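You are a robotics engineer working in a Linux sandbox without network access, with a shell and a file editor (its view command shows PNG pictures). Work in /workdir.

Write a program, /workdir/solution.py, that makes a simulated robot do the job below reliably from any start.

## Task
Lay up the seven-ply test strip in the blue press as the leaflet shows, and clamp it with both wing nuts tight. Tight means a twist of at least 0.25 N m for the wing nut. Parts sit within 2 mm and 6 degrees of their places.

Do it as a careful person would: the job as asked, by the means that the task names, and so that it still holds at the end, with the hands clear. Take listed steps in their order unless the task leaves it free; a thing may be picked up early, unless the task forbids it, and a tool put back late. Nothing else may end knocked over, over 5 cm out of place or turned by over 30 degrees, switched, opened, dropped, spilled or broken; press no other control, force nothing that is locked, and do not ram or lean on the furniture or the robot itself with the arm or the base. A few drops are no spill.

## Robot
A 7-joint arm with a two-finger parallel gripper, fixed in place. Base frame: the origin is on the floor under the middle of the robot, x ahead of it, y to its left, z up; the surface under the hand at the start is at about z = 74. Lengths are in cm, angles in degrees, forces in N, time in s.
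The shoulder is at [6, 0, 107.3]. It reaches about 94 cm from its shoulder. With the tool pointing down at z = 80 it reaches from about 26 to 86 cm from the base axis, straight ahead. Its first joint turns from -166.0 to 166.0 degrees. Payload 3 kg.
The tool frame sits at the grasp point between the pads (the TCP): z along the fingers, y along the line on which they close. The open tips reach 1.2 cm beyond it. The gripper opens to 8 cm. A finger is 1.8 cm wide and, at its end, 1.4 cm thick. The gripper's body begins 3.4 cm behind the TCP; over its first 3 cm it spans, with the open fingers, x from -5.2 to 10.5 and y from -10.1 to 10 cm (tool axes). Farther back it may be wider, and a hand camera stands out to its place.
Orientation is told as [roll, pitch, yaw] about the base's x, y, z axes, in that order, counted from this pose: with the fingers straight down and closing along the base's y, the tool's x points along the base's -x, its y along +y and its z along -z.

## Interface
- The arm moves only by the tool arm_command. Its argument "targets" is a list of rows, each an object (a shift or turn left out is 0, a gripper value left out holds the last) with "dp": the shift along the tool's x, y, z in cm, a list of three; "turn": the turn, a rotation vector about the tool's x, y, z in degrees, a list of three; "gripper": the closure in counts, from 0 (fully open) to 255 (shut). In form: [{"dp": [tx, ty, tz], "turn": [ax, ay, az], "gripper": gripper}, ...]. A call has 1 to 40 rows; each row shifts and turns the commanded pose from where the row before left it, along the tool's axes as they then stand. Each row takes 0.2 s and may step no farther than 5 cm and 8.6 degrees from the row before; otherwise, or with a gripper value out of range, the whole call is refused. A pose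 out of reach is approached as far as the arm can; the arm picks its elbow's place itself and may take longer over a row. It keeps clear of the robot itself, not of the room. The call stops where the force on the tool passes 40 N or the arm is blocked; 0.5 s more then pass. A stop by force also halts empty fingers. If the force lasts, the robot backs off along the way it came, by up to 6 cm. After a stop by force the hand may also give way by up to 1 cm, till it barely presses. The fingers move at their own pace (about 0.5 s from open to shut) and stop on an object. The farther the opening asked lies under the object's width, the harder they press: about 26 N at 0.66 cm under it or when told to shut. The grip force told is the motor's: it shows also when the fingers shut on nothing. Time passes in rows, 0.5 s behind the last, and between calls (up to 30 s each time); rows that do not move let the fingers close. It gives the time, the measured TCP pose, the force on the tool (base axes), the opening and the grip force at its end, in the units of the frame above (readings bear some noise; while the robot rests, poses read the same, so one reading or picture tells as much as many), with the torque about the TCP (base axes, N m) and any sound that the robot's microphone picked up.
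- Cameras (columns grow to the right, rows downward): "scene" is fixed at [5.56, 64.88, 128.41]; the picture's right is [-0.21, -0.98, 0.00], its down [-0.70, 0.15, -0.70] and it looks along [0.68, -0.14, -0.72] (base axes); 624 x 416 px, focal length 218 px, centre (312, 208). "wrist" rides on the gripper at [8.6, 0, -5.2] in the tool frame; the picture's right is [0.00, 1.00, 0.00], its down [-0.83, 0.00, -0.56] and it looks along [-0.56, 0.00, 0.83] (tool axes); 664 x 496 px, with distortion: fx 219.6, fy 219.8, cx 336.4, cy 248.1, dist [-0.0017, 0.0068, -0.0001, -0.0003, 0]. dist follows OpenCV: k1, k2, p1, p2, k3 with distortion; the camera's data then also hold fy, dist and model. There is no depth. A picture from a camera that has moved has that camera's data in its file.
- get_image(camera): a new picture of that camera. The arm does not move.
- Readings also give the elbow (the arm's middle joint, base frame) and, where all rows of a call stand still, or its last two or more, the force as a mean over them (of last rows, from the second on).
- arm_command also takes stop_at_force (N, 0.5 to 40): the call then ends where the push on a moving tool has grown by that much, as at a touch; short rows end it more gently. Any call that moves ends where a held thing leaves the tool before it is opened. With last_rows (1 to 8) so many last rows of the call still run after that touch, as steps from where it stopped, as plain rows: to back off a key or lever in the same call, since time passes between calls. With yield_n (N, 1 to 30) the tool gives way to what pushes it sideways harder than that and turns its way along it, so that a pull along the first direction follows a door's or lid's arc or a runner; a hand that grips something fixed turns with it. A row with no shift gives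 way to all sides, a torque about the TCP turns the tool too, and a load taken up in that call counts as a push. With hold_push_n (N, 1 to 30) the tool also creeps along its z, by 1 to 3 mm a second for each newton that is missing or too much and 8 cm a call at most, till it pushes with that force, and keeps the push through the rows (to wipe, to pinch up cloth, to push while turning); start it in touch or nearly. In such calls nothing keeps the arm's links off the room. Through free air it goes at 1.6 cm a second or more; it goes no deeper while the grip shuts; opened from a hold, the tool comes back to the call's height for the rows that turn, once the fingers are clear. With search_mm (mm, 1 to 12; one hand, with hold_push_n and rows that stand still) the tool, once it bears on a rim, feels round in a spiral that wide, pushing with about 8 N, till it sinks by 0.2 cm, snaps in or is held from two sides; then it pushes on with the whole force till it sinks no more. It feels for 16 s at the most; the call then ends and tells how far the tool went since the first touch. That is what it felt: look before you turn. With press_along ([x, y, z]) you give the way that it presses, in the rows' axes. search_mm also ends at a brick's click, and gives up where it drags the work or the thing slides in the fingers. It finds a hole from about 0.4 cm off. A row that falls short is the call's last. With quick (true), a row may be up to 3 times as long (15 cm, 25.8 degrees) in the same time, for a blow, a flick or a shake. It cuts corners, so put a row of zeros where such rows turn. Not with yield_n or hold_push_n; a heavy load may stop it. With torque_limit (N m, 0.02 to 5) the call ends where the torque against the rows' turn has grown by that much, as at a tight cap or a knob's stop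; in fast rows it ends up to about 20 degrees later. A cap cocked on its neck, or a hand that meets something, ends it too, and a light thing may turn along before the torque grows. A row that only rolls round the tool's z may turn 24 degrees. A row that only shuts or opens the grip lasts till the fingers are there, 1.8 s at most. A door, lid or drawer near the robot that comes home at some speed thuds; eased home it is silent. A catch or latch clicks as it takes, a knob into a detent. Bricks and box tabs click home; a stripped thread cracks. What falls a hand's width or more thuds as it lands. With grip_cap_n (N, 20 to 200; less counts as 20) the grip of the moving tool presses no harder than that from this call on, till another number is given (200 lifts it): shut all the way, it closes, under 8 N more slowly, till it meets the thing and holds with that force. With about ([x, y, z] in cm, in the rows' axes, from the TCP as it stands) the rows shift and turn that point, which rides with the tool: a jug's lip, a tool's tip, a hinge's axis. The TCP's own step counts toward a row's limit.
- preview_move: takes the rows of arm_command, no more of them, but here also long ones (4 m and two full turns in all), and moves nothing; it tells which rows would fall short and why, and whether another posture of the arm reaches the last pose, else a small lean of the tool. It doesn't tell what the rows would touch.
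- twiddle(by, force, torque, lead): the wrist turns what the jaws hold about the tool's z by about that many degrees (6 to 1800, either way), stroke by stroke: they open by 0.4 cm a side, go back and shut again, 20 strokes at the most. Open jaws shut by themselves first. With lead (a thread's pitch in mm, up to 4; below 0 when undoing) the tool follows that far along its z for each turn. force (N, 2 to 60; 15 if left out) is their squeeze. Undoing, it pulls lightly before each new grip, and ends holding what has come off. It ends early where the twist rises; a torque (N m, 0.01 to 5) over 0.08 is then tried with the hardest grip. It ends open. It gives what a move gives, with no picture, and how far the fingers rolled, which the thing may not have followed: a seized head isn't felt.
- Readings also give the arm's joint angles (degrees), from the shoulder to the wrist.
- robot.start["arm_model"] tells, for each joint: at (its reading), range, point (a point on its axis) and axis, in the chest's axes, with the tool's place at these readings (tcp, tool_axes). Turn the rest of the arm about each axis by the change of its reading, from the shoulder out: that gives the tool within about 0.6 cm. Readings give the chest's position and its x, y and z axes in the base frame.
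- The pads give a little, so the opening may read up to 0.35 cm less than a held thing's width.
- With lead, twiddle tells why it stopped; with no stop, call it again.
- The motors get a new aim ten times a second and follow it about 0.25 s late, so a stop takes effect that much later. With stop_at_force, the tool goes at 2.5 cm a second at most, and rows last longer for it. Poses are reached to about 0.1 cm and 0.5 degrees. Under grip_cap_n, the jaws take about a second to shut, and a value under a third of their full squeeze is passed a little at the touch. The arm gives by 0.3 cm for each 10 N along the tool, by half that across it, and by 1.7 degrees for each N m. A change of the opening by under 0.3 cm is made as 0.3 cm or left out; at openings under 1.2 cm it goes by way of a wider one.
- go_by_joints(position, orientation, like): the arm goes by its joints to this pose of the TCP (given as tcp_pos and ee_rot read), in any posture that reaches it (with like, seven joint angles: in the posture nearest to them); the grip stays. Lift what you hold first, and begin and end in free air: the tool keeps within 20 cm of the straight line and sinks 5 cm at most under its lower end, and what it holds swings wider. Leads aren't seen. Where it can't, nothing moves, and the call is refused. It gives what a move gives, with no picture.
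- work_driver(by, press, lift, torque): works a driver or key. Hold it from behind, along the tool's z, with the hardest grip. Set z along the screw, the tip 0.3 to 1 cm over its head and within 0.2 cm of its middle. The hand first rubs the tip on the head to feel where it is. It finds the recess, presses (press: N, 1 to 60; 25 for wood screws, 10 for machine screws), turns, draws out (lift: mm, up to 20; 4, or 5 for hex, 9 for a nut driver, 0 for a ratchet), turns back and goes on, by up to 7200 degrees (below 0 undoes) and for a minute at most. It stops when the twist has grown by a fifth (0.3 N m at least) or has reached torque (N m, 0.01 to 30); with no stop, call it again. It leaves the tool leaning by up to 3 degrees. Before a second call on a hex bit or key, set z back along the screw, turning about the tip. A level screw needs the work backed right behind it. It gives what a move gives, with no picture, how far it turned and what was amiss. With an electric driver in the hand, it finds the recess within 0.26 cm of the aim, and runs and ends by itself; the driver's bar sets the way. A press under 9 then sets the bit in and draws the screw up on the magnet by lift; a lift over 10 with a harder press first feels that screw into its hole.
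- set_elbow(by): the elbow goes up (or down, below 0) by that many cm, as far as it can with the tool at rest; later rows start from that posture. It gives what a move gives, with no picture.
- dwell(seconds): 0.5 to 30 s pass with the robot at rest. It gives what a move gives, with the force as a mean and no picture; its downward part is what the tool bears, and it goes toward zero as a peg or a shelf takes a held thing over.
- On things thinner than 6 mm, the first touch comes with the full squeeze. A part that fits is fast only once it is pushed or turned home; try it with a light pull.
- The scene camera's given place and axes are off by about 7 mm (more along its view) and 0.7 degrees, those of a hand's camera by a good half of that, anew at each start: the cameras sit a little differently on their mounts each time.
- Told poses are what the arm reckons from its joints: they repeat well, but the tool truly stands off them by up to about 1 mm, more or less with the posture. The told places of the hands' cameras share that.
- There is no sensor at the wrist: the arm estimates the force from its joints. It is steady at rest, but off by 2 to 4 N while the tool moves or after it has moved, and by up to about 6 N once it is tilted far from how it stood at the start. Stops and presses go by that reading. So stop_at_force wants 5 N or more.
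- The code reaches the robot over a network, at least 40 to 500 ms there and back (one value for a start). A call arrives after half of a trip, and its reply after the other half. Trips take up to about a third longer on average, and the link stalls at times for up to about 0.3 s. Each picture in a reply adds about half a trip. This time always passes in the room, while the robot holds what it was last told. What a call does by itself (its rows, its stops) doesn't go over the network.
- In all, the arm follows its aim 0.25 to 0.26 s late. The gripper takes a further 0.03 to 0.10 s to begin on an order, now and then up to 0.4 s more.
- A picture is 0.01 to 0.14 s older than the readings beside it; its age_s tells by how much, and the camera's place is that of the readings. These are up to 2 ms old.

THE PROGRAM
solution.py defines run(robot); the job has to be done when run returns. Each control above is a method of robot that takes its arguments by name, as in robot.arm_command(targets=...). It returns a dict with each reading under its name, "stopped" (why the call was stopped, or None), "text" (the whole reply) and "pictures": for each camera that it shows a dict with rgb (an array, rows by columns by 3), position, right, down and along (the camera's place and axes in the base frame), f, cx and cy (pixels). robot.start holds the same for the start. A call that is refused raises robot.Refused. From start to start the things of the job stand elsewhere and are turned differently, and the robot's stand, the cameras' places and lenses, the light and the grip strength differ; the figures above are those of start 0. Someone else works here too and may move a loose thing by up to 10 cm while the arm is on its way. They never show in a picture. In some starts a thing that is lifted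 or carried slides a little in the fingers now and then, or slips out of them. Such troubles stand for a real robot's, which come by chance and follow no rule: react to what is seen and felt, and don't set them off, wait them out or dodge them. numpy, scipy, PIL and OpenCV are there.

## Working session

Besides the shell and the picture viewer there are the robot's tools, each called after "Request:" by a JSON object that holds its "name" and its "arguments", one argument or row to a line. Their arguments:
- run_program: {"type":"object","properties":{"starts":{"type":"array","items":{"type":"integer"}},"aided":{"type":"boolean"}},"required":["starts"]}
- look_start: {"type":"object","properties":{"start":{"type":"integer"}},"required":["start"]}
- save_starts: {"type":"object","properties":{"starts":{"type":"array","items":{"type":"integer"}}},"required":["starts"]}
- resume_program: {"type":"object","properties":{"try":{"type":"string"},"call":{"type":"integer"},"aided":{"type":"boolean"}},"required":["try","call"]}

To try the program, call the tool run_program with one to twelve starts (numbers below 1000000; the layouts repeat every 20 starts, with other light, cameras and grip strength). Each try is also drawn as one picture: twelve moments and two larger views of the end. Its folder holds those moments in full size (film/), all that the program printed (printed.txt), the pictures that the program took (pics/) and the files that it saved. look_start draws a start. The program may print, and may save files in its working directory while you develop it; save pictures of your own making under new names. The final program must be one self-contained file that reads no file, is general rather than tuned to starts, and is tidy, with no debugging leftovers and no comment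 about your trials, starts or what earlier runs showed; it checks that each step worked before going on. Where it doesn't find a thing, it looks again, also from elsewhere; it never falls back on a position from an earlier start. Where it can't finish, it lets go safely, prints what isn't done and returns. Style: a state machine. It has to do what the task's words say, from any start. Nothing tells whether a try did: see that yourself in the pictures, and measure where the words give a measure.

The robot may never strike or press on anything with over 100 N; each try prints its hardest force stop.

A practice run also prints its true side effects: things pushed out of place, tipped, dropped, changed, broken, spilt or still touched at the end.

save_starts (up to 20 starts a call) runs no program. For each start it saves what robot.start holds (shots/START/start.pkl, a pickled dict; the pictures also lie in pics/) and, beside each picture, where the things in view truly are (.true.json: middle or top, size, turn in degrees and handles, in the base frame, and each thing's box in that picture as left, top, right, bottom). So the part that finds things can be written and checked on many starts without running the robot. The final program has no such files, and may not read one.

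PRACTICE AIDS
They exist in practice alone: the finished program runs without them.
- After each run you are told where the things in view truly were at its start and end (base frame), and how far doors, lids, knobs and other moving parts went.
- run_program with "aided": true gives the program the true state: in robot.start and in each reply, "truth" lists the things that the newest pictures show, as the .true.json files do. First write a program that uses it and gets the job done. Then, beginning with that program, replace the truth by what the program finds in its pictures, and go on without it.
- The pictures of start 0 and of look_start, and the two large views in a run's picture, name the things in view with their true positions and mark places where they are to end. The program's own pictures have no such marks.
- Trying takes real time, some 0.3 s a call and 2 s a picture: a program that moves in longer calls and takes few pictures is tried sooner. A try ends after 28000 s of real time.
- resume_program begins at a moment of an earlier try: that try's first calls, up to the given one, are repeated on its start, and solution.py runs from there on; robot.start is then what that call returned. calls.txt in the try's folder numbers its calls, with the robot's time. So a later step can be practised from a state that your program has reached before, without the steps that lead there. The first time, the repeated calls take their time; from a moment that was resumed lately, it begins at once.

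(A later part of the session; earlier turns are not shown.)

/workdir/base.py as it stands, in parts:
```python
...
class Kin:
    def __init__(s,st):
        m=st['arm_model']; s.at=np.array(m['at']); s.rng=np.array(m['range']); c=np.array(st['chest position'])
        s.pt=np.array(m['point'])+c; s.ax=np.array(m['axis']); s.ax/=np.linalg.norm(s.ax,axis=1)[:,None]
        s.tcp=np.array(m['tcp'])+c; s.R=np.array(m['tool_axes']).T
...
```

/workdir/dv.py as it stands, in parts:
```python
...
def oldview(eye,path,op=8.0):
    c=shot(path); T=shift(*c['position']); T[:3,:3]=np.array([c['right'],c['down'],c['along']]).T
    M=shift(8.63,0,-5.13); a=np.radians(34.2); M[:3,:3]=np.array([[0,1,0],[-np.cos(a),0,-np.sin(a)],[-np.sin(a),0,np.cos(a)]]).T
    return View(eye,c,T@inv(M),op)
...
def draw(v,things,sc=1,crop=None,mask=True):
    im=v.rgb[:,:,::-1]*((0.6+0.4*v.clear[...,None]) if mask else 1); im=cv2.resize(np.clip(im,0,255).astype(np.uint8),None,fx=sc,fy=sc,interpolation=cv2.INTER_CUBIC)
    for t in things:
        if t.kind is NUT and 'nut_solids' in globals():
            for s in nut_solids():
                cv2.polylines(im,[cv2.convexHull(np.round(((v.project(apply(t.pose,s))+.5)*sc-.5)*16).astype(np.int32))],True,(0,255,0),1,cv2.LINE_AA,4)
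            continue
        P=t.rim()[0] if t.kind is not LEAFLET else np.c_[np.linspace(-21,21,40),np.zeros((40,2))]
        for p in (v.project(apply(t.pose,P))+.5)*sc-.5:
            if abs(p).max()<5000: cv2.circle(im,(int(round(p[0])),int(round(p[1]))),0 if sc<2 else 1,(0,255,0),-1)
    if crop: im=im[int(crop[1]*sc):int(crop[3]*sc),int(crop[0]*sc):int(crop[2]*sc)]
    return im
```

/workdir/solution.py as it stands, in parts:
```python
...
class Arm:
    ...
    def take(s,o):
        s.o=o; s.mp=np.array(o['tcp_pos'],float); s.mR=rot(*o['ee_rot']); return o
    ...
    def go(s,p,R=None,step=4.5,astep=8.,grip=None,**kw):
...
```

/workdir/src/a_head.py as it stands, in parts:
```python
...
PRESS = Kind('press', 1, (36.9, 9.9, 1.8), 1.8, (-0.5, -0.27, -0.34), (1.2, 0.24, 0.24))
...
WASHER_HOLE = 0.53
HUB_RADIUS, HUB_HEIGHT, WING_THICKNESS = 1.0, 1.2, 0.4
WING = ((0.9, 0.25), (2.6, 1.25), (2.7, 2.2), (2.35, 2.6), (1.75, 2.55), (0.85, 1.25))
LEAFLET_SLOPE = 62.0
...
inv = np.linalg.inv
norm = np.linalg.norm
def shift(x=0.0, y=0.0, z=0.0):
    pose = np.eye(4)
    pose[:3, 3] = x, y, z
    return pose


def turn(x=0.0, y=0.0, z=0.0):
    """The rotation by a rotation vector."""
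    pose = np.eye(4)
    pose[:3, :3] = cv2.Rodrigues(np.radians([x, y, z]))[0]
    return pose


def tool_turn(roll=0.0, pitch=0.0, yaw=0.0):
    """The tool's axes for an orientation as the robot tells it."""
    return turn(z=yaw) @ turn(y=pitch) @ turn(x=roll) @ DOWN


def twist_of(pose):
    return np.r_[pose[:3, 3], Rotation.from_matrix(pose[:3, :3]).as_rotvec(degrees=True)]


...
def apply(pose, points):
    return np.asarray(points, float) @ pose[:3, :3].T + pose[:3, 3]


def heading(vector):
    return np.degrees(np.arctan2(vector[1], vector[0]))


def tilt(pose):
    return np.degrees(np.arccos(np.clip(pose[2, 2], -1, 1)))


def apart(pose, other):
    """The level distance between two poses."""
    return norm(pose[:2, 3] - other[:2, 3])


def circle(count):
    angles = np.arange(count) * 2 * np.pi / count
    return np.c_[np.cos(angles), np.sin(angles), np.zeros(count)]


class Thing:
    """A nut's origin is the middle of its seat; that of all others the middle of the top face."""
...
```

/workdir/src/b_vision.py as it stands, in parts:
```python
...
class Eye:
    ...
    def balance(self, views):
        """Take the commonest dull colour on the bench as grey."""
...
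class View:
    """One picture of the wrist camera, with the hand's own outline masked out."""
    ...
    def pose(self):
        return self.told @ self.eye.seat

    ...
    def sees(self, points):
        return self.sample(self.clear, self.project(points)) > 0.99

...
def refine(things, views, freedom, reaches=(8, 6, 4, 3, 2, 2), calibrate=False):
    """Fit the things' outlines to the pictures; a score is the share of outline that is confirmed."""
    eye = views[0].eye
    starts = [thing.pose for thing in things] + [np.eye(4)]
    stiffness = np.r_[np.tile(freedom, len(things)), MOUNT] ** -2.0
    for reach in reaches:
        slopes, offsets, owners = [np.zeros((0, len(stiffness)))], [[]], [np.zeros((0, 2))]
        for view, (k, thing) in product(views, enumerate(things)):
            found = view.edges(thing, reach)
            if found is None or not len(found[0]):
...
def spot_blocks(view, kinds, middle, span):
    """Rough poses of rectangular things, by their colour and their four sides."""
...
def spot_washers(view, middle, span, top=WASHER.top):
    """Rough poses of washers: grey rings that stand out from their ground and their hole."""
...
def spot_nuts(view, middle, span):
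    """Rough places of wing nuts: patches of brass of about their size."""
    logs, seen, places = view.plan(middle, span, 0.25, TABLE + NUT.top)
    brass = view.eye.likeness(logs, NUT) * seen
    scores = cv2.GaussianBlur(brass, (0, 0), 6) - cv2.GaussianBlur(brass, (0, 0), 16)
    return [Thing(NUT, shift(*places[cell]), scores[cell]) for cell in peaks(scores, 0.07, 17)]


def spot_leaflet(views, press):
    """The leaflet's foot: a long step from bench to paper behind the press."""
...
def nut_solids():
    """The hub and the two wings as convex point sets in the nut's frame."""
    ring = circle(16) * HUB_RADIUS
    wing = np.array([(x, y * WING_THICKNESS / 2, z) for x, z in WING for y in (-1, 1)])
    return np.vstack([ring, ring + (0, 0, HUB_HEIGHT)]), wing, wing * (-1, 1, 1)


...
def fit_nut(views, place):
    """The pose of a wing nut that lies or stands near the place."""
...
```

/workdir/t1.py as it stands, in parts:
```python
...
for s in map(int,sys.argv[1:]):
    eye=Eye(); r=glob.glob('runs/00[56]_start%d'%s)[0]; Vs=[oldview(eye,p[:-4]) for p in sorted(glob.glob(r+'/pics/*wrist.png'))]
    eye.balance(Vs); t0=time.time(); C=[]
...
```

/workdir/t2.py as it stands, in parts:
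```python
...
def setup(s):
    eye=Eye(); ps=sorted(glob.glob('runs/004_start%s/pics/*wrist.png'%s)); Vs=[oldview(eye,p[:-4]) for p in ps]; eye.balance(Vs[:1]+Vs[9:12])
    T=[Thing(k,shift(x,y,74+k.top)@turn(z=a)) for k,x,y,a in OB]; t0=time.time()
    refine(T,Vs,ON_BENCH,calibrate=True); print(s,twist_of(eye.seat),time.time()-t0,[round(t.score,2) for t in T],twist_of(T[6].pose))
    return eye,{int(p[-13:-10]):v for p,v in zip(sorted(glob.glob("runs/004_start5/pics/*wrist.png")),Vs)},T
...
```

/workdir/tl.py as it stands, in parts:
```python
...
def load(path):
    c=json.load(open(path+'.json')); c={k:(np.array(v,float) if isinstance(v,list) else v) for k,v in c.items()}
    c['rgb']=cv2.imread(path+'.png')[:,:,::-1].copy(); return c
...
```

```bash
cd /workdir; sed -i 's/if crop: im=/if crop is not None: im=/' dv.py; python t2.py | tail -9
```

```text
 [-0.    0.04  1.  ]
 [-0.33  0.94 -0.04]
 [65.   17.57 75.06]] 0.6067709922790527
[0.96 1.15] [[ 0.75 -0.06]
 [ 2.59  1.13]
 [ 2.65  2.1 ]
 [ 2.36  2.44]
 [ 1.8   2.44]
 [ 0.7   1.16]] [ 0.01  0.01  0.09  0.03 -0.01  0.01  0.   -0.03  0.1  -0.06  0.01 -0.01 -0.   -0.06  0.09 -0.07  0.01 -0.01]
```

View /workdir/v/m.png

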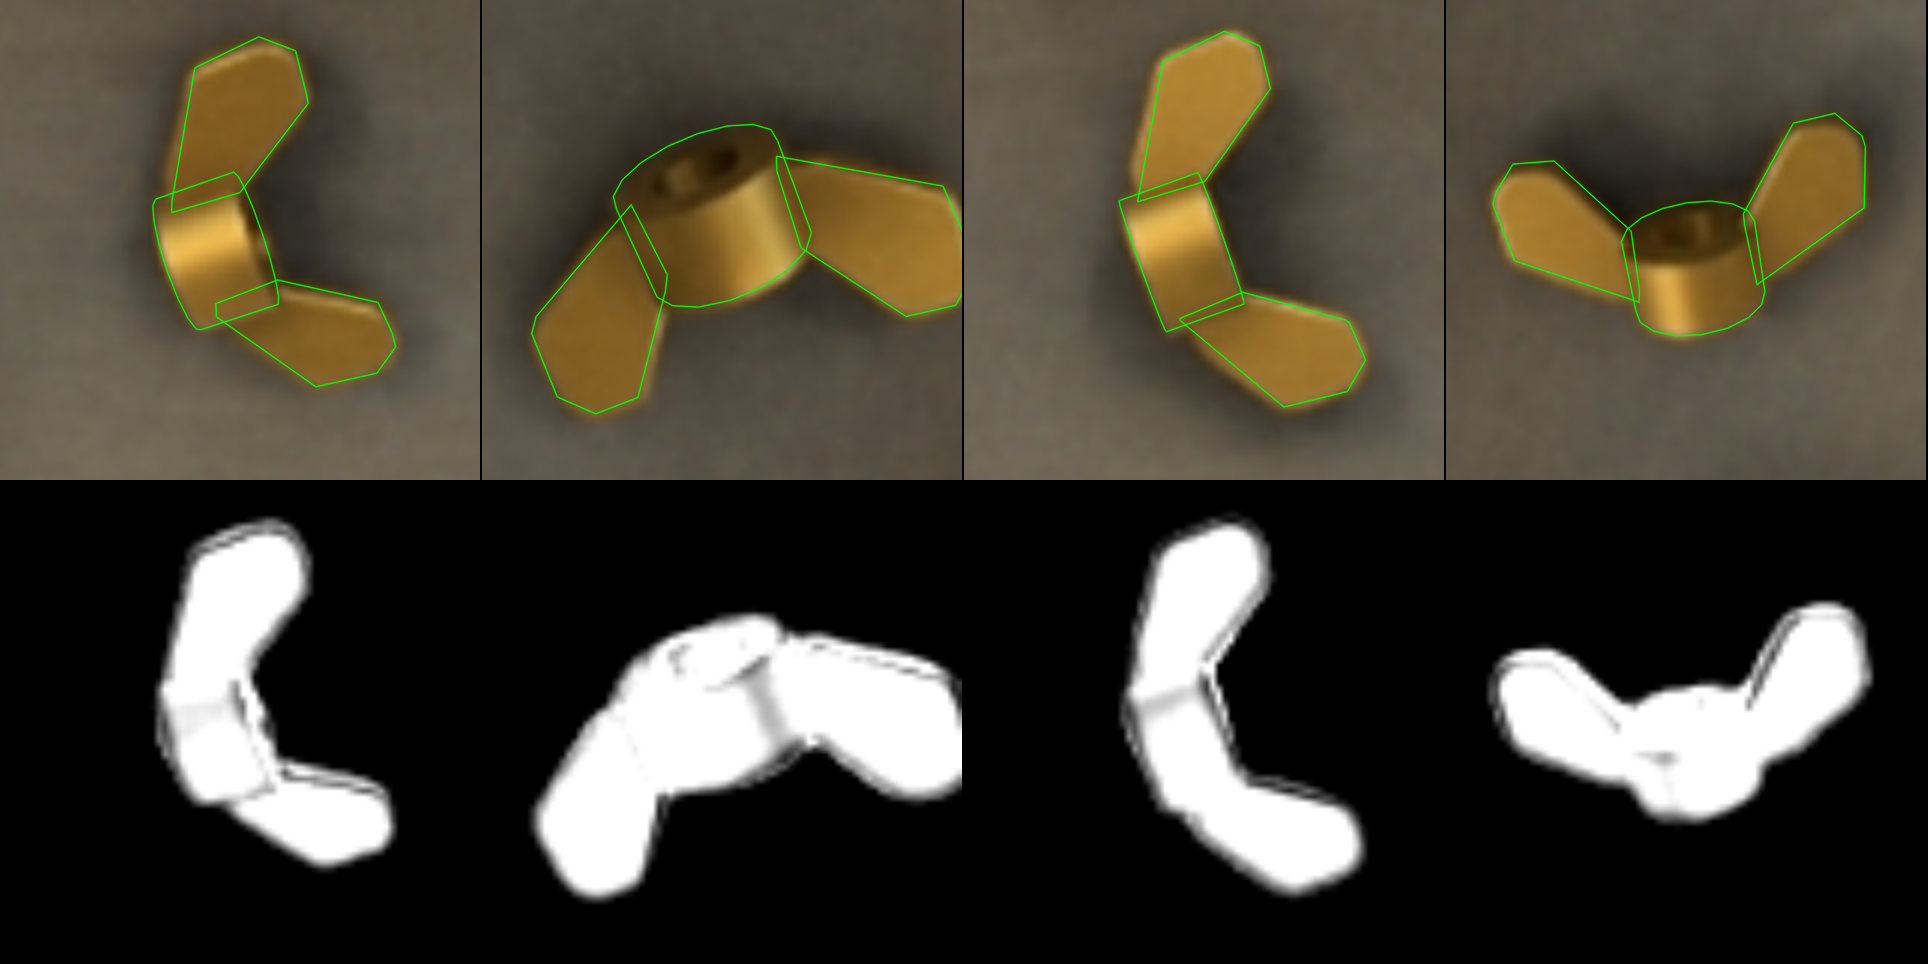

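```bash
cd /workdir; python - <<'E'
import re
s=open('src/a_head.py').read()
s=s.replace("1.0, 1.2, 0.4\n","0.98, 1.17, 0.4\n").replace("((0.9, 0.25), (2.6, 1.25), (2.7, 2.2), (2.35, 2.6), (1.75, 2.55), (0.85, 1.25))","((0.9, 0.08), (2.6, 1.17), (2.67, 2.13), (2.36, 2.5), (1.8, 2.5), (0.72, 1.17))")
open('src/a_head.py','w').write(s)
from dv import *
for s in range(20):
    st=pickle.load(open('shots/%d/start.pkl'%s,'rb'))
    if s==0: print(st['arm_model'])
    eye=Eye(); r=glob.glob('runs/00[56]_start%d'%s)[0]; Vs=[oldview(eye,p[:-4]) for p in sorted(glob.glob(r+'/pics/*wrist.png'))]; eye.balance(Vs)
    P=max([c for v in Vs[:4] for c in spot_blocks(v,[PRESS],v.tool[:2,3],30)],key=lambda c:c.score); sc=P.score; refine([P],Vs,ON_BENCH)
    if (P.pose[:2,1]@P.pose[:2,3])>0: P.pose=P.pose@turn(z=180)
    lf=spot_leaflet(Vs,P); t=np.array(st['tcp_pos']); c=np.array(st['pictures']['scene']['position'])
    print(s,'tcp az %.0f r %.0f z %.0f'%(heading(t-[6,0,0]),norm(t[:2]-[6,0]),t[2]),'cam az %.0f r %.0f z %.0f'%(heading(c-[6,0,0]),norm(c[:2]-[6,0]),c[2]),'press %.2f %.2f az %.0f r %.0f yaw %.1f'%(sc,P.score,heading(P.pose[:3,3]-[6,0,0]),norm(P.pose[:2,3]-[6,0]),heading(P.pose[:3,0])),'leaf %.2f'%lf.score,twist_of(inv(P.pose)@lf.pose)[[0,1,5]])
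E
```

```text
{'at': [32.02, -12.08, 0.56, 127.3, 0.11, 64.8, 32.53], 'range': [[-164.0, 164.0], [-99.0, 99.0], [-164.0, 164.0], [6.0, 174.0], [-164.0, 164.0], [-33.0, 179.0], [-209.0, 119.0]], 'point': [[6.0, 0.0, 0.0], [6.0, 0.0, 0.0], [0.39, -3.51, 30.9], [7.19, 0.84, 32.63], [39.44, 21.41, 23.73], [39.44, 21.41, 23.73], [46.86, 26.14, 13.03]], 'axis': [[0.0, 0.0, 1.0], [-0.5302, 0.8478, 0.0], [-0.1775, -0.111, 0.9778], [-0.5383, 0.8428, -0.002], [0.763, 0.4863, -0.426], [-0.5376, 0.8432, -0.0003], [-0.0001, -0.0004, -1.0]], 'slides': [False, False, False, False, False, False, False], 'tcp': [46.86, 26.14, 3.03], 'tool_axes': [[-1.0, 0.0002, 0.0001], [0.0002, 1.0, -0.0004], [-0.0001, -0.0004, -1.0]]}
0 tcp az 33 r 49 z 110 cam az 90 r 65 z 128 press 0.84 0.85 az 34 r 60 yaw 135.0 leaf 0.86 [ -9.  -20.5   2. ]
1 tcp az 65 r 38 z 104 cam az 62 r 73 z 128 press 0.78 0.47 az 38 r 59 yaw 135.2 leaf 0.92 [ -6.  -15.5  -2. ]
2 tcp az -25 r 38 z 102 cam az 91 r 65 z 128 press 0.83 0.73 az 38 r 60 yaw 134.9 leaf 0.71 [ -5.  -20.5   2. ]
3 tcp az 20 r 35 z 103 cam az -91 r 50 z 144 press 0.73 0.56 az -6 r 53 yaw 89.5 leaf 0.68 [ -3. -18.  10.]
4 tcp az 51 r 52 z 103 cam az 62 r 73 z 128 press 0.70 0.84 az 39 r 65 yaw 134.4 leaf 0.92 [ -0.  -20.5   0. ]
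5 tcp az -0 r 39 z 108 cam az 76 r 66 z 128 press 0.83 0.77 az 11 r 48 yaw 90.0 leaf 0.96 [  3. -21. -10.]
6 tcp az 20 r 48 z 103 cam az 76 r 67 z 144 press 0.82 0.84 az 44 r 54 yaw 135.0 leaf 0.72 [  1. -20.  -4.]
7 tcp az 73 r 52 z 104 cam az -55 r 60 z 145 press 0.66 0.56 az 43 r 54 yaw 135.2 leaf 0.80 [ -1. -20.  16.]
8 tcp az -2 r 42 z 107 cam az 91 r 50 z 144 press 0.80 0.46 az 52 r 55 yaw 135.2 leaf 0.88 [ -4. -20.  -4.]
9 tcp az -20 r 47 z 107 cam az 62 r 73 z 128 press 0.83 0.87 az 43 r 54 yaw 135.1 leaf 0.96 [  3.  -17.5   2. ]
10 tcp az 54 r 52 z 106 cam az -55 r 60 z 129 press 0.85 0.55 az 48 r 59 yaw 134.5 leaf 0.90 [ -5. -19.  -6.]
11 tcp az 16 r 35 z 108 cam az 90 r 65 z 144 press 0.77 0.41 az 43 r 54 yaw 134.6 leaf 0.70 [-14.  -19.5  18. ]
12 tcp az -18 r 43 z 108 cam az 62 r 73 z 128 press 0.83 0.80 az 48 r 59 yaw 134.7 leaf 0.95 [ -7.  -14.5   8. ]
13 tcp az -31 r 33 z 105 cam az 72 r 52 z 144 press 0.82 0.86 az 38 r 55 yaw 134.6 leaf 0.88 [ -1. -18.  -6.]
14 tcp az 9 r 46 z 105 cam az -55 r 60 z 144 press 0.66 0.56 az 48 r 54 yaw 135.0 leaf 0.54 [ -1.  -17.5  -6. ]
15 tcp az -11 r 48 z 108 cam az 62 r 73 z 144 press 0.73 0.52 az 48 r 54 yaw 134.5 leaf 0.84 [ -1. -21.   2.]
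16 tcp az -49 r 44 z 106 cam az -55 r 60 z 128 press 0.50 0.38 az -8 r 63 yaw 90.5 leaf 0.91 [ -8.  -21.5  -2. ]
17 tcp az 18 r 35 z 107 cam az 90 r 65 z 129 press 0.70 0.87 az -9 r 43 yaw 89.6 leaf 0.89 [-10.  -16.5   6. ]
18 tcp az 9 r 40 z 107 cam az -76 r 67 z 145 press 0.82 0.87 az 10 r 49 yaw 89.7 leaf 0.92 [  4. -20.   0.]
19 tcp az 49 r 52 z 102 cam az 62 r 73 z 128 press 0.83 0.71 az 38 r 54 yaw 135.0 leaf 0.94 [  3. -16.   2.]
```

```bash
cd /workdir; cat > src/c_arm.py <<'E'
# ---------------------------------------------------------------- the arm

class Trouble(Exception):
    """A step did not go as it should."""


class Arm:
    """The robot's controls, its kinematics and the pose that it was last told to take."""

    def __init__(self, robot):
        self.robot, self.eye = robot, Eye()
        model = robot.start['arm_model']
        chest = np.array(robot.start['chest position'], float)
        self.rest, self.limits = np.array(model['at'], float), np.array(model['range'], float)
        self.pivots = np.array(model['point'], float) + chest
        self.axes = np.array(model['axis'], float) / norm(model['axis'], axis=1, keepdims=True)
        self.rest_tool = shift(*(chest + model['tcp']))
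        self.rest_tool[:3, :3] = Rotation.from_matrix(np.transpose(model['tool_axes'])).as_matrix()
        self.shoulder = self.pivots[0]
        self.read(robot.start)
        self.aim = self.tool

    def read(self, reply):
        self.reply = reply
        self.tool = shift(*reply['tcp_pos']) @ tool_turn(*reply['ee_rot'])
        self.joints = np.array(reply['joint angles'], float)
        self.opening, self.stopped = reply['gripper_width'], reply['stopped']

    def forward(self, joints):
        """The tool's pose, and each joint's pivot and axis."""
        pose, pivots, axes = np.eye(4), [], []
        for pivot, axis, change in zip(self.pivots, self.axes, joints - self.rest):
            pivots.append(pose[:3, :3] @ pivot + pose[:3, 3])
            axes.append(pose[:3, :3] @ axis)
            link = turn(*(axis * change))
            link[:3, 3] = pivot - link[:3, :3] @ pivot
            pose = pose @ link
        return pose @ self.rest_tool, np.array(pivots), np.array(axes)

    def solve(self, target):
        """Joint angles for a pose, elbow up and well inside the limits; None if there are none."""
        wrist = apply(target, (0, 0, -21)) - self.shoulder
        if norm(wrist) > 84:
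            return None
        azimuth = heading(wrist)
        joints = np.array([azimuth, 15, 0, 115, 0, 55, (azimuth - heading(target[:3, 1]) + 315) % 360 - 225])
        free = [0, 1, 3, 4, 5, 6]
        for _ in range(40):
            tool, pivots, axes = self.forward(joints)
            error = np.r_[target[:3, 3] - tool[:3, 3], 30 * np.radians(twist_of(target @ inv(tool))[3:])]
            if norm(error) < 0.02:
                joints[6] = (joints[6] + 225) % 360 - 225
                inside = (joints > self.limits[:, 0] + 4) & (joints < self.limits[:, 1] - 4)
                return joints if inside.all() and joints[3] > 40 and joints[5] > 12 else None
            slopes = np.vstack([np.cross(axes, tool[:3, 3] - pivots).T, 30 * axes.T])[:, free]
            step = np.degrees(np.linalg.solve(slopes.T @ slopes + 2 * np.eye(6), slopes.T @ error))
            joints[free] += step * min(1, 25 / abs(step).max())
        return None

    def polar(self, azimuth, radius, height):
        return shift(*self.shoulder[:2], height) @ turn(z=azimuth) @ shift(radius)

    def look(self):
        return View(self.eye, self.robot.get_image(camera='wrist')['pictures']['wrist'], self.tool, self.opening)

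    def command(self, rows, target, **options):
        self.read(self.robot.arm_command(targets=rows, **options))
        self.arrive(target, bool(self.stopped or 'hold_push_n' in options))

    def arrive(self, target, diverted):
        error = twist_of(inv(target) @ self.tool)
        self.aim = self.tool if diverted or norm(error[:3]) > 0.4 or norm(error[3:]) > 1.5 else target

    def rows(self, targets, step=3.0, swing=8.0):
        """Rows that take the tool in straight lines through the targets."""
        rows, start = [], self.aim
        for target in targets:
            twist = twist_of(inv(start) @ target)
            count = int(max(1, np.ceil(norm(twist[:3]) / step), np.ceil(norm(twist[3:]) / swing)))
            rows += [{'dp': (twist[:3] / count @ turn(*(twist[3:] * k / count))[:3, :3]).tolist(),
                      'turn': (twist[3:] / count).tolist()} for k in range(count)]
            start = target
        return rows

    def glide(self, *targets, step=3.0, swing=8.0, **options):
        """Move in straight lines; tells whether the call ran to its end."""
        self.command(self.rows(targets, step, swing), targets[-1], **options)
        return not self.stopped

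    def move(self, *targets, **options):
        if not self.glide(*targets, **options):
            raise Trouble('the move was stopped: %s' % self.stopped)

    def swing(self, joints):
        target = self.forward(joints)[0]
        angles = Rotation.from_matrix((target @ DOWN)[:3, :3]).as_euler('xyz', degrees=True)
        self.read(self.robot.go_by_joints(position=target[:3, 3].tolist(), orientation=angles.tolist(),
                                          like=joints.tolist()))
        self.arrive(target, bool(self.stopped))
        if self.stopped:
            raise Trouble('the move was stopped: %s' % self.stopped)

    def settle(self, target, slack=0.035, angle=0.15):
        """The arm ignores tiny steps, so come at the target anew until it reads right."""
        for _ in range(5):
            error = inv(target) @ self.tool
            askew = norm(twist_of(target @ error @ inv(target))[3:] * (0.3, 0.3, 1)) > angle
            if not askew and apart(self.tool, target) <= slack:
                return
            self.move(shift(z=0.3) @ target @ turn(z=1.4 * askew), target)

    def open_to(self, width):
        self.command([{'gripper': int(np.clip(255 * (1 - width / 8), 0, 255))}], self.aim)


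# ---------------------------------------------------------------- keeping clear

def lattice(xs, ys, zs):
    return np.array(list(product(xs, ys, zs)), float)


BODY = np.vstack([lattice(np.linspace(-3.3, 3.3, 7), np.linspace(-10.2, 10.2, 19), [-3.4]),
                  lattice([-3.3, 3.3], np.linspace(-10.2, 10.2, 19), [-4.8, -6.4, -8, -10]),
                  lattice(np.linspace(-3.3, 3.3, 5), [-10.2, 10.2], [-6, -10, -18]),
                  lattice(np.linspace(6.3, 10.5, 5), np.linspace(-2.4, 2.4, 5), [-3.6]),
                  lattice([4.5, 8, 11.2], [-2.4, 0, 2.4], [-5.5, -8.5])]
                 + [circle(10) * 5.6 - (0, 0, back) for back in (10, 16, 23, 30)])


def finger_points(opening):
    rings = [lattice(np.linspace(-half, half, 4), opening / 2 + np.linspace(inner, outer, 4), [z])
             for z, half, inner, outer in ((1.2, 0.9, 0, 1.4), (0.2, 0.9, 0, 1.45), (-0.8, 0.95, 0, 1.6),
                                           (-1.7, 1.0, 0.15, 2.1), (-2.6, 1.05, 0.3, 2.6))]
    return np.vstack(rings + [ring * (1, -1, 1) for ring in rings])


def post(pose, length, width, top=0.0):
    """A box that stands under the pose and reaches down through the bench."""
    return pose @ shift(z=top - 10), (length / 2, width / 2, 10)


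class Obstacles:
    def __init__(self, boxes):
        self.frames = np.array([inv(pose) for pose, _ in boxes]).reshape(-1, 4, 4)
        self.halves = np.array([half for _, half in boxes], float).reshape(-1, 3)

    def gap(self, points):
        """The least distance from the points to any box; below zero inside one."""
        middle = points.mean(0)
        bounds = norm(np.maximum(abs(self.frames[:, :3] @ np.r_[middle, 1]) - self.halves, 0), axis=1)
        near = bounds < norm(points - middle, axis=1).max() + 5
        if not near.any():
            return 5.0
        frames = self.frames[near]
        beyond = abs(frames[:, :3, :3] @ points.T + frames[:, :3, 3:]) - self.halves[near, :, None]
        return float((norm(np.maximum(beyond, 0), axis=1) + np.minimum(beyond.max(1), 0)).min())

    def room(self, tool, opening):
        """The room round the hand, whose body is to keep a little farther off than its fingers."""
        body = apply(tool, BODY)
        return min(self.gap(apply(tool, finger_points(opening))), self.gap(body) - 0.3, body[:, 2].min() - TABLE - 0.3)


E
cat > src/d_job.py <<'E'
# ---------------------------------------------------------------- the job

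CRUISE = TABLE + 13.6
Step = namedtuple('Step', 'name kind x base')
Grip = namedtuple('Grip', 'hold flip opening')


def recipe():
    """The leaflet's steps: each part's place along the press and the height that it rests on."""
    steps, base = [], 0.0
    for ply, kind in enumerate((FACE, BAND, CORE, BAND, CORE, BAND, FACE, PLATE, BEAM, WASHER, NUT), 1):
        places = {BAND: (7.0, 0.0, -7.0), WASHER: (STUD_X, -STUD_X), NUT: (STUD_X, -STUD_X)}.get(kind, (0.0,))
        for number, x in enumerate(places, 1):
            name = kind.name + (' %d' % number) * (len(places) > 1) + (' of ply %d' % ply) * (ply <= 7)
            steps.append(Step(name, kind, x, base))
        base += kind.size[2]
    return steps


def hover(tool, height=CRUISE):
    return shift(z=height - tool[2, 3]) @ tool


def tip_depth(tool):
    """How far the lowest corner of the fingertips lies under the TCP."""
    return -(apply(tool, lattice((-0.9, 0.9), [0], [1.2])) - tool[:3, 3])[:, 2].min()


class Job:
    """The state machine: each state is a method that returns the next one."""

    def __init__(self, robot):
        self.robot, self.arm = robot, Arm(robot)
        self.steps, self.laid = recipe(), []
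        self.press = self.leaflet = None
        self.things, self.racks, self.views = [], [], []
        self.part = self.grip = self.held = None

    @property
    def step(self):
        return self.steps[len(self.laid)]

    def run(self, state=None):
        state = state or self.survey
        while state:
            self.mark(state)  #D
            state = state()

    # -- the bench as it is known

    def obstacles(self, without=None, racks=True):
        boxes = list(self.racks) if racks else []
        if self.press:
            press = self.press.pose
            boxes.append(post(press, 37.0, 10.0))
            for x, y in product((-1, 1), repeat=2):
                boxes += [post(press @ shift(x * along, y * 3.08), 1.4, 0.85, GUIDE_TOP) for along in (3.5, 9.8)]
                boxes.append(post(press @ shift(x * 16.9, y * 3.5), 1.3, 1.3, 0.6))
            for x in (-1, 1):
                boxes.append(post(press @ shift(x * 10.98), 0.8, 2.7, GUIDE_TOP))
                boxes.append(post(press @ shift(x * STUD_X), 1.1, 1.1, STUD_TOP))
        if self.leaflet:
            width, height, _ = LEAFLET.size
            face = self.leaflet.pose @ turn(x=-LEAFLET_SLOPE)
            boxes.append((face @ shift(0, -height / 2, -8), (width / 2 + 0.5, height / 2, 8.3)))
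        for thing in self.things + self.laid:
            if thing is without:
                continue
            if thing.kind is NUT:
                boxes.append((thing.pose @ shift(z=1.3), np.array(NUT.size) / 2))
            else:
                boxes.append(post(thing.pose, *thing.kind.size[:2]))
        return Obstacles(boxes)

    def on_leaflet(self, view, thing):
        """Whether the line of sight to the thing ends on the leaflet, which shows the parts too."""
        if not self.leaflet:
            return False
        face = inv(self.leaflet.pose @ turn(x=-LEAFLET_SLOPE))
        camera, place = apply(face, view.pose[:3, 3]), apply(face, thing.pose[:3, 3])
        crossing = camera + (place - camera) * camera[2] / (camera[2] - place[2] + 1e-9)
        return place[2] < 0.5 and abs(crossing[0]) < LEAFLET.size[0] / 2 + 0.5 and crossing[1] < 0.5

    def spot(self, views, kinds, middle=None, span=38):
        """The things of these kinds that the pictures show, fitted and best first."""
        rough = []
        for view in views:
            centre = view.tool[:2, 3] if middle is None else middle
            blocks = [kind for kind in kinds if kind in BLOCKS]
            seen = spot_blocks(view, blocks, centre, span) if blocks else []
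            seen += spot_washers(view, centre, span) if WASHER in kinds else []
            seen += spot_nuts(view, centre, span) if NUT in kinds else []
            rough += [thing for thing in seen if not self.on_leaflet(view, thing)
                      and 18 < norm(thing.pose[:2, 3] - self.arm.shoulder[:2]) < 95]
        rough.sort(key=lambda thing: -thing.score)
        found = []
        for kind in kinds:
            distinct = []
            for thing in rough:
                if thing.kind is kind and all(apart(thing.pose, other.pose) > min(kind.size[0] * 0.7, 4.5)
                                              for other in distinct):
                    distinct.append(thing)
            for thing in distinct[:kind.count + 2]:
                first = thing.score
                if kind is NUT:
                    nearest = sorted(views, key=lambda view: norm(view.pose[:3, 3] - thing.pose[:3, 3]))
                    thing = fit_nut([view for view in nearest if view.sees(thing.pose[None, :3, 3])[0]][:3],
                                    thing.pose[:3, 3])
                    thing.score -= max(0, abs(apply(thing.pose, (0, 0, 1.2))[2] - TABLE - 1.4) - 1.5)
                else:
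                    refine([thing], views, ON_BENCH * (1, 1, 10, 1, 1, 1))
                    thing.score = (thing.score + first) / 2
                self.log('spot', kind.name, '%.2f %.2f' % (first, thing.score), thing.pose[:3, 3])  #D
                if thing.score > (0.5 if kind in (PRESS, BOARD) else 0.62):
                    found.append(thing)
        return sorted(found, key=lambda thing: -thing.score)

    def in_press(self, thing):
        x, y, _ = apply(inv(self.press.pose), thing.pose[:3, 3])
        return abs(x) < 18 and abs(y) < 4.5

    def note(self, found):
        """Add what is new among the found things to those that wait on the bench."""
        for thing in found:
            peers = [other for other in self.things if other.kind is thing.kind]
            used = sum(other.kind is thing.kind for other in self.laid)
            if (len(peers) + used < thing.kind.count and not self.in_press(thing)
                    and all(apart(thing.pose, other.pose) > thing.kind.size[1] * 0.8 for other in peers)):
                self.things.append(thing)

    def missing(self):
        known = [thing.kind for thing in self.things + self.laid]
        return [kind for kind in (FACE, CORE, BAND, PLATE, BEAM, WASHER, NUT) if known.count(kind) < kind.count]

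    # -- getting about

    def load(self):
        """Points of the held part in the tool frame."""
        if self.held is None:
            return np.zeros((1, 3))
        if self.part.kind is NUT:
            return apply(self.held, np.vstack(nut_solids()))
        return apply(self.held, self.part.rim()[0][::2] - (0, 0, self.part.kind.size[2]))

    def route(self, start, goal, depth=3):
        """Postures between which the arm can go by its joints without touching anything."""
        arm, obstacles, load = self.arm, self.obstacles(self.part if self.held is not None else None), self.load()

        def room(tool):
            return min(obstacles.room(tool, arm.opening), obstacles.gap(apply(tool, load)))

        count = int(abs(goal - start).max() / 6 + abs(goal - start)[0] / 2) + 2
        path = [arm.forward(joints)[0] for joints in np.linspace(start, goal, count)]
        ends = path[0], path[-1]
        lowest = min(end[2, 3] for end in ends)
        needed = min(1.2, min(map(room, ends)) - 0.15)
        sag = lowest - min(tool[2, 3] for tool in path)
        bow = norm(path[count // 2][:3, 3] - (ends[0] + ends[1])[:3, 3] / 2)
        if sag < 3 and bow < 17 and all(room(tool) > needed for tool in path[1:-1]):
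            return [goal]
        middle = arm.forward((start + goal) / 2)[0]
        outward = middle[:2, 3] - arm.shoulder[:2]
        for inward, up in ((0, 0), (0, 3), (5, 2), (10, 3), (16, 5), (24, 8)) if depth else ():
            via = hover(shift(*(-inward * outward / norm(outward))) @ middle, max(lowest, CRUISE) + up)
            joints = arm.solve(via)
            if joints is not None and room(via) > 3.5:
                return self.route(start, joints, depth - 1) + self.route(joints, goal, depth - 1)
        raise Trouble('there is no clear way')

    def travel(self, target):
        goal = self.arm.solve(target)
        if goal is None:
            raise Trouble('a pose is out of reach')
        for joints in self.route(self.arm.joints, goal):
            self.arm.swing(joints)

    def reachable(self, tool):
        low, high = self.arm.solve(tool), self.arm.solve(hover(tool))
        return low is not None and high is not None and abs(low - high).max() < 45

    def look_from(self, target):
        """A picture from this pose; none where the hand cannot go."""
        if self.arm.solve(target) is None or self.obstacles().room(target, 8) < 1.5:
            return []
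        self.travel(target)
        return [self.arm.look()]

    # -- states: finding out where things are

    def survey(self):
        """Sweep the bench from above until the press is found."""
        arm = self.arm
        arm.open_to(8)
        sweep = (-35, -6, 23, 52, 80)
        for azimuths in (sweep[::-1] if arm.joints[0] > 23 else sweep, (105, 60, 15, -30, -60, -90)):
            for azimuth in azimuths:
                self.views += self.look_from(arm.polar(azimuth, 55, TABLE + 29) @ tool_turn(pitch=18))
            arm.eye.balance(self.views)
            found = self.spot(self.views, [PRESS])
            if found:
                self.press = found[0]
                if self.press.pose[:2, 1] @ (self.press.pose[:2, 3] - arm.shoulder[:2]) > 0:
                    self.press.pose = self.press.pose @ turn(z=180)
                leaflet = spot_leaflet(self.views, self.press)
                self.leaflet = leaflet if leaflet.score > 0.3 else None
                self.note(self.spot(self.views, BLOCKS[1:]))
                return self.calibrate
        raise Trouble('the press is not in sight')

    def calibrate(self):
        """Look at the press from all round, to learn both its place and the camera's true seat."""
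        close = []
        for x, y, height, pitch, yaw in ((-9, 0, 12, 0, 180), (7, 0, 17, 0, 180), (-9, -2, 19, 12, -90), (9, -2, 19, 12, -90),
                                         (0, 4, 13, -25, -90), (9, 0, 12, 0, 0), (-7, 0, 17, 0, 0)):
            close += self.look_from(self.press.pose @ shift(x, y, height) @ tool_turn(0, pitch, yaw))
        refine([self.press] + self.things, self.views + close, ON_BENCH, calibrate=True)
        self.log('seat', twist_of(self.arm.eye.seat), 'press', twist_of(self.press.pose), self.press.dbg)  #D
        refine([self.press], close, ON_BENCH, (3, 2, 2))
        self.log('press', twist_of(self.press.pose), self.press.dbg)  #D
        if self.press.score < 0.5:
            raise Trouble('the press cannot be measured')
        self.press.pose = shift(*self.press.pose[:2, 3], TABLE + PRESS.top) @ turn(z=heading(self.press.pose[:3, 0]))
        self.views += close
        return self.take_stock

    def take_stock(self):
        """Find all the parts, looking from more places while any is missing."""
        self.note(self.spot(self.views, self.missing()))
        bench = heading(self.press.pose[:3, 3] - self.arm.shoulder)
        for azimuth, radius in ((32, 70), (48, 62), (-32, 70), (0, 62), (20, 38), (-20, 38), (65, 55), (-50, 55)):
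            if self.missing():
                views = self.look_from(self.arm.polar(bench + azimuth, radius, TABLE + 23) @ tool_turn(pitch=12))
                self.views += views
                self.note(self.spot(views, self.missing()))
        self.racks = [post(thing.pose, thing.kind.size[0] + 2.4, thing.kind.size[1] + 3.0, -thing.kind.size[2])
                      for thing in self.things if thing.kind in (FACE, CORE, BAND)]
        self.log('stock', len(self.views), [(t.kind.name[:5], t.pose[:3, 3].round(1).tolist()) for t in self.things])  #D
        return self.choose

    # -- grips

    def seat_of(self, step):
        """The pose in which the step's part is to end."""
        return self.press.pose @ shift(step.x, 0, step.base + (0 if step.kind is NUT else step.kind.size[2]))

    def holds(self, kind):
        """Ways to hold a part, as tool poses in its frame, each with its cost and its openings."""
        width, thickness = kind.size[1:]
        offsets = {FACE: (-1.3, 0, 5.4, 6.6, 7.6), CORE: (-1.3, 0, 5.4, 6.6, 7.6), PLATE: (-1.3, 0, 1.5, 5.4),
                   BEAM: (-4.6, -5.6, -3, -1.5, 0, 1.5)}.get(kind, (0,))
        depths = {PLATE: (0.85,), BEAM: (1.9, 1.1), WASHER: (0.36,)}.get(kind, (thickness + 0.2,))
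        for (rank, offset), (shallow, depth), pitch, roll in product(
                enumerate(offsets), enumerate(depths), (0, -8, 8, -16, 16, -24, -32, -40), (0, -6, 6, -12, 12)):
            lean = tool_turn(roll, pitch)
            cost = rank * 0.6 + shallow * 1.0 + abs(pitch) * 0.1 + abs(roll) * 0.5
            yield cost, shift(offset, 0, tip_depth(lean) - depth) @ lean

    def placings(self, step, hold):
        """The tool poses in which the step's part can be let go, the easiest first."""
        obstacles, options = self.obstacles(self.part), []
        for flip in range(0, 360, 30 if step.kind is WASHER else 180):
            tool = shift(z=0.3 + step.kind.size[2] * 0.3) @ self.seat_of(step) @ turn(z=flip) @ hold
            room = obstacles.room(tool, step.kind.size[1] + 1.0)
            if room > 0.12 and self.reachable(tool):
                options.append((abs(self.arm.solve(tool)[6] - self.arm.joints[6]) / 400 - min(room, 0.3), flip))
        return [flip for _, flip in sorted(options)]

    def plan_grip(self, part, step):
        """The cheapest grip that has room at the part and in the press."""
        obstacles = self.obstacles(part, racks=part.pose[2, 3] < TABLE + 1.7 or part.kind is BEAM)
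        best, least, width = None, np.inf, part.kind.size[1]
        for cost, hold in sorted(self.holds(part.kind), key=lambda option: option[0]):
            if cost >= least:
                break
            options = []
            for flip, spare in product(range(0, 360, 20 if part.kind is WASHER else 180), (1.4, 0.7)):
                tool = part.pose @ turn(z=flip) @ hold
                room = obstacles.room(tool, width + spare)
                if room > 0.05:
                    options.append((cost + (spare < 1) + 6 * max(0.5 - room, 0), Grip(hold, flip, width + spare), tool))
            for total, grip, tool in sorted(options, key=lambda option: option[0]):
                if total < least and self.reachable(tool):
                    total += abs(self.arm.solve(tool)[6] + 45) / 600
                    if total < least and self.placings(step, hold):
                        best, least = grip, total
        self.log('grip', part.kind.name, least, best and (twist_of(best.hold @ DOWN), best.flip, best.opening))  #D
        return best

    def grip_pose(self):
        return self.part.pose @ turn(z=self.grip.flip) @ self.grip.hold

    # -- states: laying a part

    def choose(self):
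        """Pick the part for the next step, and a grip for it."""
        if len(self.laid) == len(self.steps) or self.step.kind is NUT:
            return None
        waiting = [thing for thing in self.things if thing.kind is self.step.kind]
        for self.part in sorted(waiting, key=lambda thing: apart(thing.pose, self.arm.polar(0, 0, 0))):
            self.grip = self.plan_grip(self.part, self.step)
            if self.grip:
                return self.approach
        raise Trouble('no %s can be taken' % self.step.kind.name)

    def approach(self):
        """Go over the part, and measure it from there and from closer by."""
        arm, part = self.arm, self.part
        self.travel(hover(self.grip_pose()))
        views = [arm.look()]
        refine([part], views, ON_BENCH * (1, 1, 5, 3, 3, 1))
        self.log('high', twist_of(part.pose), part.dbg)  #D
        if part.score < 0.6:
            raise Trouble('the %s is not where it was' % part.kind.name)
        arm.open_to(self.grip.opening)
        arm.move(shift(z=3.5) @ self.grip_pose())
        views.append(arm.look())
        refine([part], views, ANYHOW, (5, 3, 2, 2))
        self.log('low', twist_of(part.pose), part.dbg)  #D
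        if tilt(part.pose) < 2.5:
            part.pose = shift(*part.pose[:3, 3]) @ turn(z=heading(part.pose[:3, 0]))
        return self.grasp

    def grasp(self):
        arm, part = self.arm, self.part
        target = self.grip_pose()
        arm.move(shift(z=2.5) @ target, target, stop_at_force=10)
        arm.open_to(0)
        if abs(arm.opening - part.kind.size[1] + 0.15) > 0.35:
            raise Trouble('the grip missed the %s' % part.kind.name)
        self.held = inv(arm.tool) @ part.pose @ turn(z=self.grip.flip)
        self.held[1, 3] = 0
        self.log('held', twist_of(DOWN @ self.held))  #D
        self.arm.look()  #D
        arm.move(shift(z=1) @ arm.aim, hover(arm.aim), step=2.2)
        return self.carry

    def measure_held(self):
        arm = self.arm
        part = Thing(self.part.kind, arm.tool @ self.held)
        refine([part], [arm.look()], np.array([0.4, 0.06, 0.2, 1.0, 2.0, 0.5]), (14, 10, 6, 4, 3, 2))
        self.log('in hand', twist_of(DOWN @ inv(arm.tool) @ part.pose), part.dbg)  #D
        if part.score > 0.5:
            self.held = inv(arm.tool) @ part.pose

    def carry(self):
        flips = self.placings(self.step, inv(self.held))
        if not flips:
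            raise Trouble('the %s cannot be laid as it is held' % self.step.kind.name)
        self.goal = self.seat_of(self.step) @ turn(z=flips[0])
        self.travel(hover(self.goal @ inv(self.held)))
        self.measure_held()
        return self.mount if self.step.kind in (BEAM, WASHER) else self.lay

    def lay(self):
        """Lower a ply or the plate between the guides and let it go just over the stack."""
        arm, step = self.arm, self.step
        above = GUIDE_TOP + 0.7 - step.base
        arm.move(shift(z=above) @ self.goal @ inv(self.held))
        self.measure_held()
        tool = self.goal @ inv(self.held)
        sole = self.press.pose[2, 3] + step.base
        tool = shift(z=0.06 + max(0.06, sole - tool[2, 3] + tip_depth(tool))) @ tool
        along = self.press.pose[:3, 0]
        entry, end = {7.0: (-0.25, 0.13), 0.0: (-0.4, 0.13), -7.0: (-0.13, -0.1)}[step.x] if step.kind is BAND else (0, 0)
        arm.settle(shift(*(along * entry)) @ hover(tool, arm.aim[2, 3]), 0.06, 0.15 if step.kind is not BAND else 0.4)
        arm.move(shift(*(along * entry)) @ tool, stop_at_force=14)
        if entry != end:
            arm.move(shift(*(along * end)) @ tool)
        self.log('let go', twist_of(inv(self.press.pose) @ arm.tool @ self.held))  #D
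        return self.release

    def mount(self):
        """Slide the beam or a washer down over the studs."""
        arm, step = self.arm, self.step
        above = STUD_TOP + 0.6 - step.base
        arm.move(shift(z=above) @ self.goal @ inv(self.held))
        self.measure_held()
        tool = self.goal @ inv(self.held)
        arm.settle(shift(z=above) @ tool, 0.04, 0.12 if step.kind is BEAM else 1.0)
        arm.glide(shift(z=0.1) @ tool, stop_at_force=10)
        self.log('let go', twist_of(inv(self.press.pose) @ arm.tool @ self.held))  #D
        return self.release

    def release(self):
        arm = self.arm
        arm.open_to(self.step.kind.size[1] + 1.0)
        self.held = None
        arm.move(shift(z=1.5) @ arm.aim, hover(arm.aim))
        return self.inspect

    def inspect(self):
        placed = Thing(self.step.kind, self.goal)
        refine([placed], [self.arm.look()], ANYHOW * (0.2, 0.2, 0.3, 0.3, 1, 0.2), (4, 3, 2, 2))
        self.log('placed', self.step.name, twist_of(inv(self.goal) @ placed.pose), placed.dbg)  #D
        self.things.remove(self.part)
        self.laid.append(Thing(self.step.kind, self.goal))
        return self.choose


def run(robot):
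    Job(robot).run()
E
cat > src/z_debug.py <<'E'


# ---- development harness
import pickle as _pk, base64 as _b64, zlib as _zl, traceback as _tb, time as _tm
np.set_printoptions(precision=2, suppress=True, linewidth=200)
_LOG = []
def _w(*a):
    with open('log.txt', 'a') as f: print(*a, file=f)
class _Spy:
    def __init__(s, r): s.r, s.n, s.start, s.Refused, s.t = r, 0, r.start, r.Refused, 0
    def __getattr__(s, k):
        f = getattr(s.r, k)
        def g(**kw):
            try: o = f(**kw)
            except s.Refused as e:
                _w('   #%d %s REFUSED %s' % (s.n + 1, k, e)); raise
            s.n += 1
            if k == 'get_image': _w('   #%d pic' % s.n)
            elif 'tcp_pos' in o:
                s.t = o['time_s']
                _w('   #%d %s t=%.0f p=%s r=%s F=%s T=%s w=%.2f g=%.0f %s %s' % (s.n, k[:3], o['time_s'], o['tcp_pos'], o['ee_rot'], o['wrist_force'], o['wrist_torque'], o['gripper_width'], o['grasp_force'], ('STOP ' + str(o['stopped'])) if o['stopped'] else '',
                   ' | '.join(l for l in o['text'].split('\n') if l.split(':')[0] not in ('time_s', 'tcp_pos', 'ee_rot', 'wrist_force', 'wrist_torque', 'gripper_width', 'grasp_force', 'joint angles', 'elbow', 'chest position', 'chest axes'))))
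            return o
        return g
def _save(self, state):
    d = {k: v for k, v in self.__dict__.items() if k not in ('robot', 'arm', 'views')}
    a = {k: v for k, v in self.arm.__dict__.items() if k not in ('robot', 'reply')}
    import io
    class P(_pk.Pickler):
        def persistent_id(s, o):
            for k, v in globals().items():
                if o is v and (isinstance(v, Kind) or isinstance(v, type)) and k[0] != '_': return k
    b = io.BytesIO(); P(b).dump((d, a, state.__name__))
    _LOG.append((self.robot.n, state.__name__, len(self.laid), b.getvalue()))
    _pk.dump(_LOG, open('states.pkl', 'wb'))
def _restore(job, blob):
    import io
    class U(_pk.Unpickler):
        def persistent_load(s, k): return globals()[k]
    d, a, name = U(io.BytesIO(blob)).load()
    job.__dict__.update(d); job.arm.__dict__.update(a); return name
def _mark(self, state):
    _w('== %s [%d laid] after call %d t=%.0f cpu=%.0f' % (state.__name__, len(self.laid), self.robot.n, self.robot.t, _tm.process_time()))
    _save(self, state)
Job.mark = _mark
Job.log = lambda self, *a: _w(' ', *a)
_look = Arm.look
def _look2(self):
    v = _look(self); _w('   view', self.robot.n, np.round(self.tool[:3].ravel(), 4).tolist(), self.opening); return v
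Arm.look = _look2
_RESUME = None
_EXTRA = None
def run(robot):
    spy = _Spy(robot)
    try:
        if _RESUME:
            spy.n = _RESUME[0]; spy.start = dict(robot.start)
            for k, v in _RESUME[2].items(): spy.start.setdefault(k, v)
        job = Job(spy)
        if _RESUME:
            name = _restore(job, _zl.decompress(_b64.b64decode(_RESUME[1])))
            if _EXTRA: _EXTRA(job)
            else: job.run(getattr(job, name))
        else: job.run()
        print('laid', len(job.laid), 't', spy.t)
    except Exception as e:
        _w(_tb.format_exc()); print('EXC', repr(e), 'laid', len(job.laid), 't', spy.t)
E
cat > build.py <<'E'
"""build.py dev [RUNDIR CALL [extra.py]] | final"""
import sys,glob,pickle,base64,zlib,re
core=''.join(open(f).read() for f in sorted(glob.glob('/workdir/src/[a-y]_*.py')))
if sys.argv[1]=='final':
    out=''.join(l for l in core.splitlines(True) if not l.rstrip().endswith('#D'))
else:
    out=core+open('/workdir/src/z_debug.py').read()
    if len(sys.argv)>3:
        r=glob.glob('/workdir/runs/'+sys.argv[2]+'*')[0]; n=int(sys.argv[3])
        S=pickle.load(open(glob.glob(r+'/**/states.pkl',recursive=True)[0],'rb')); s=[x for x in S if x[0]==n][0]; print(r,s[:3])
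        st=pickle.load(open('/workdir/shots/0/start.pkl','rb'))
        out+='_RESUME=(%d,%r,%r)\n'%(n,base64.b64encode(zlib.compress(s[3])),{k:st[k] for k in ('arm_model','chest position')})
        if len(sys.argv)>4: out+=open(sys.argv[4]).read()+'\n_EXTRA=extra\n'
open('/workdir/solution.py','w').write(out); compile(out,'s','exec')
E
python build.py dev
```

```text
(no output)
```

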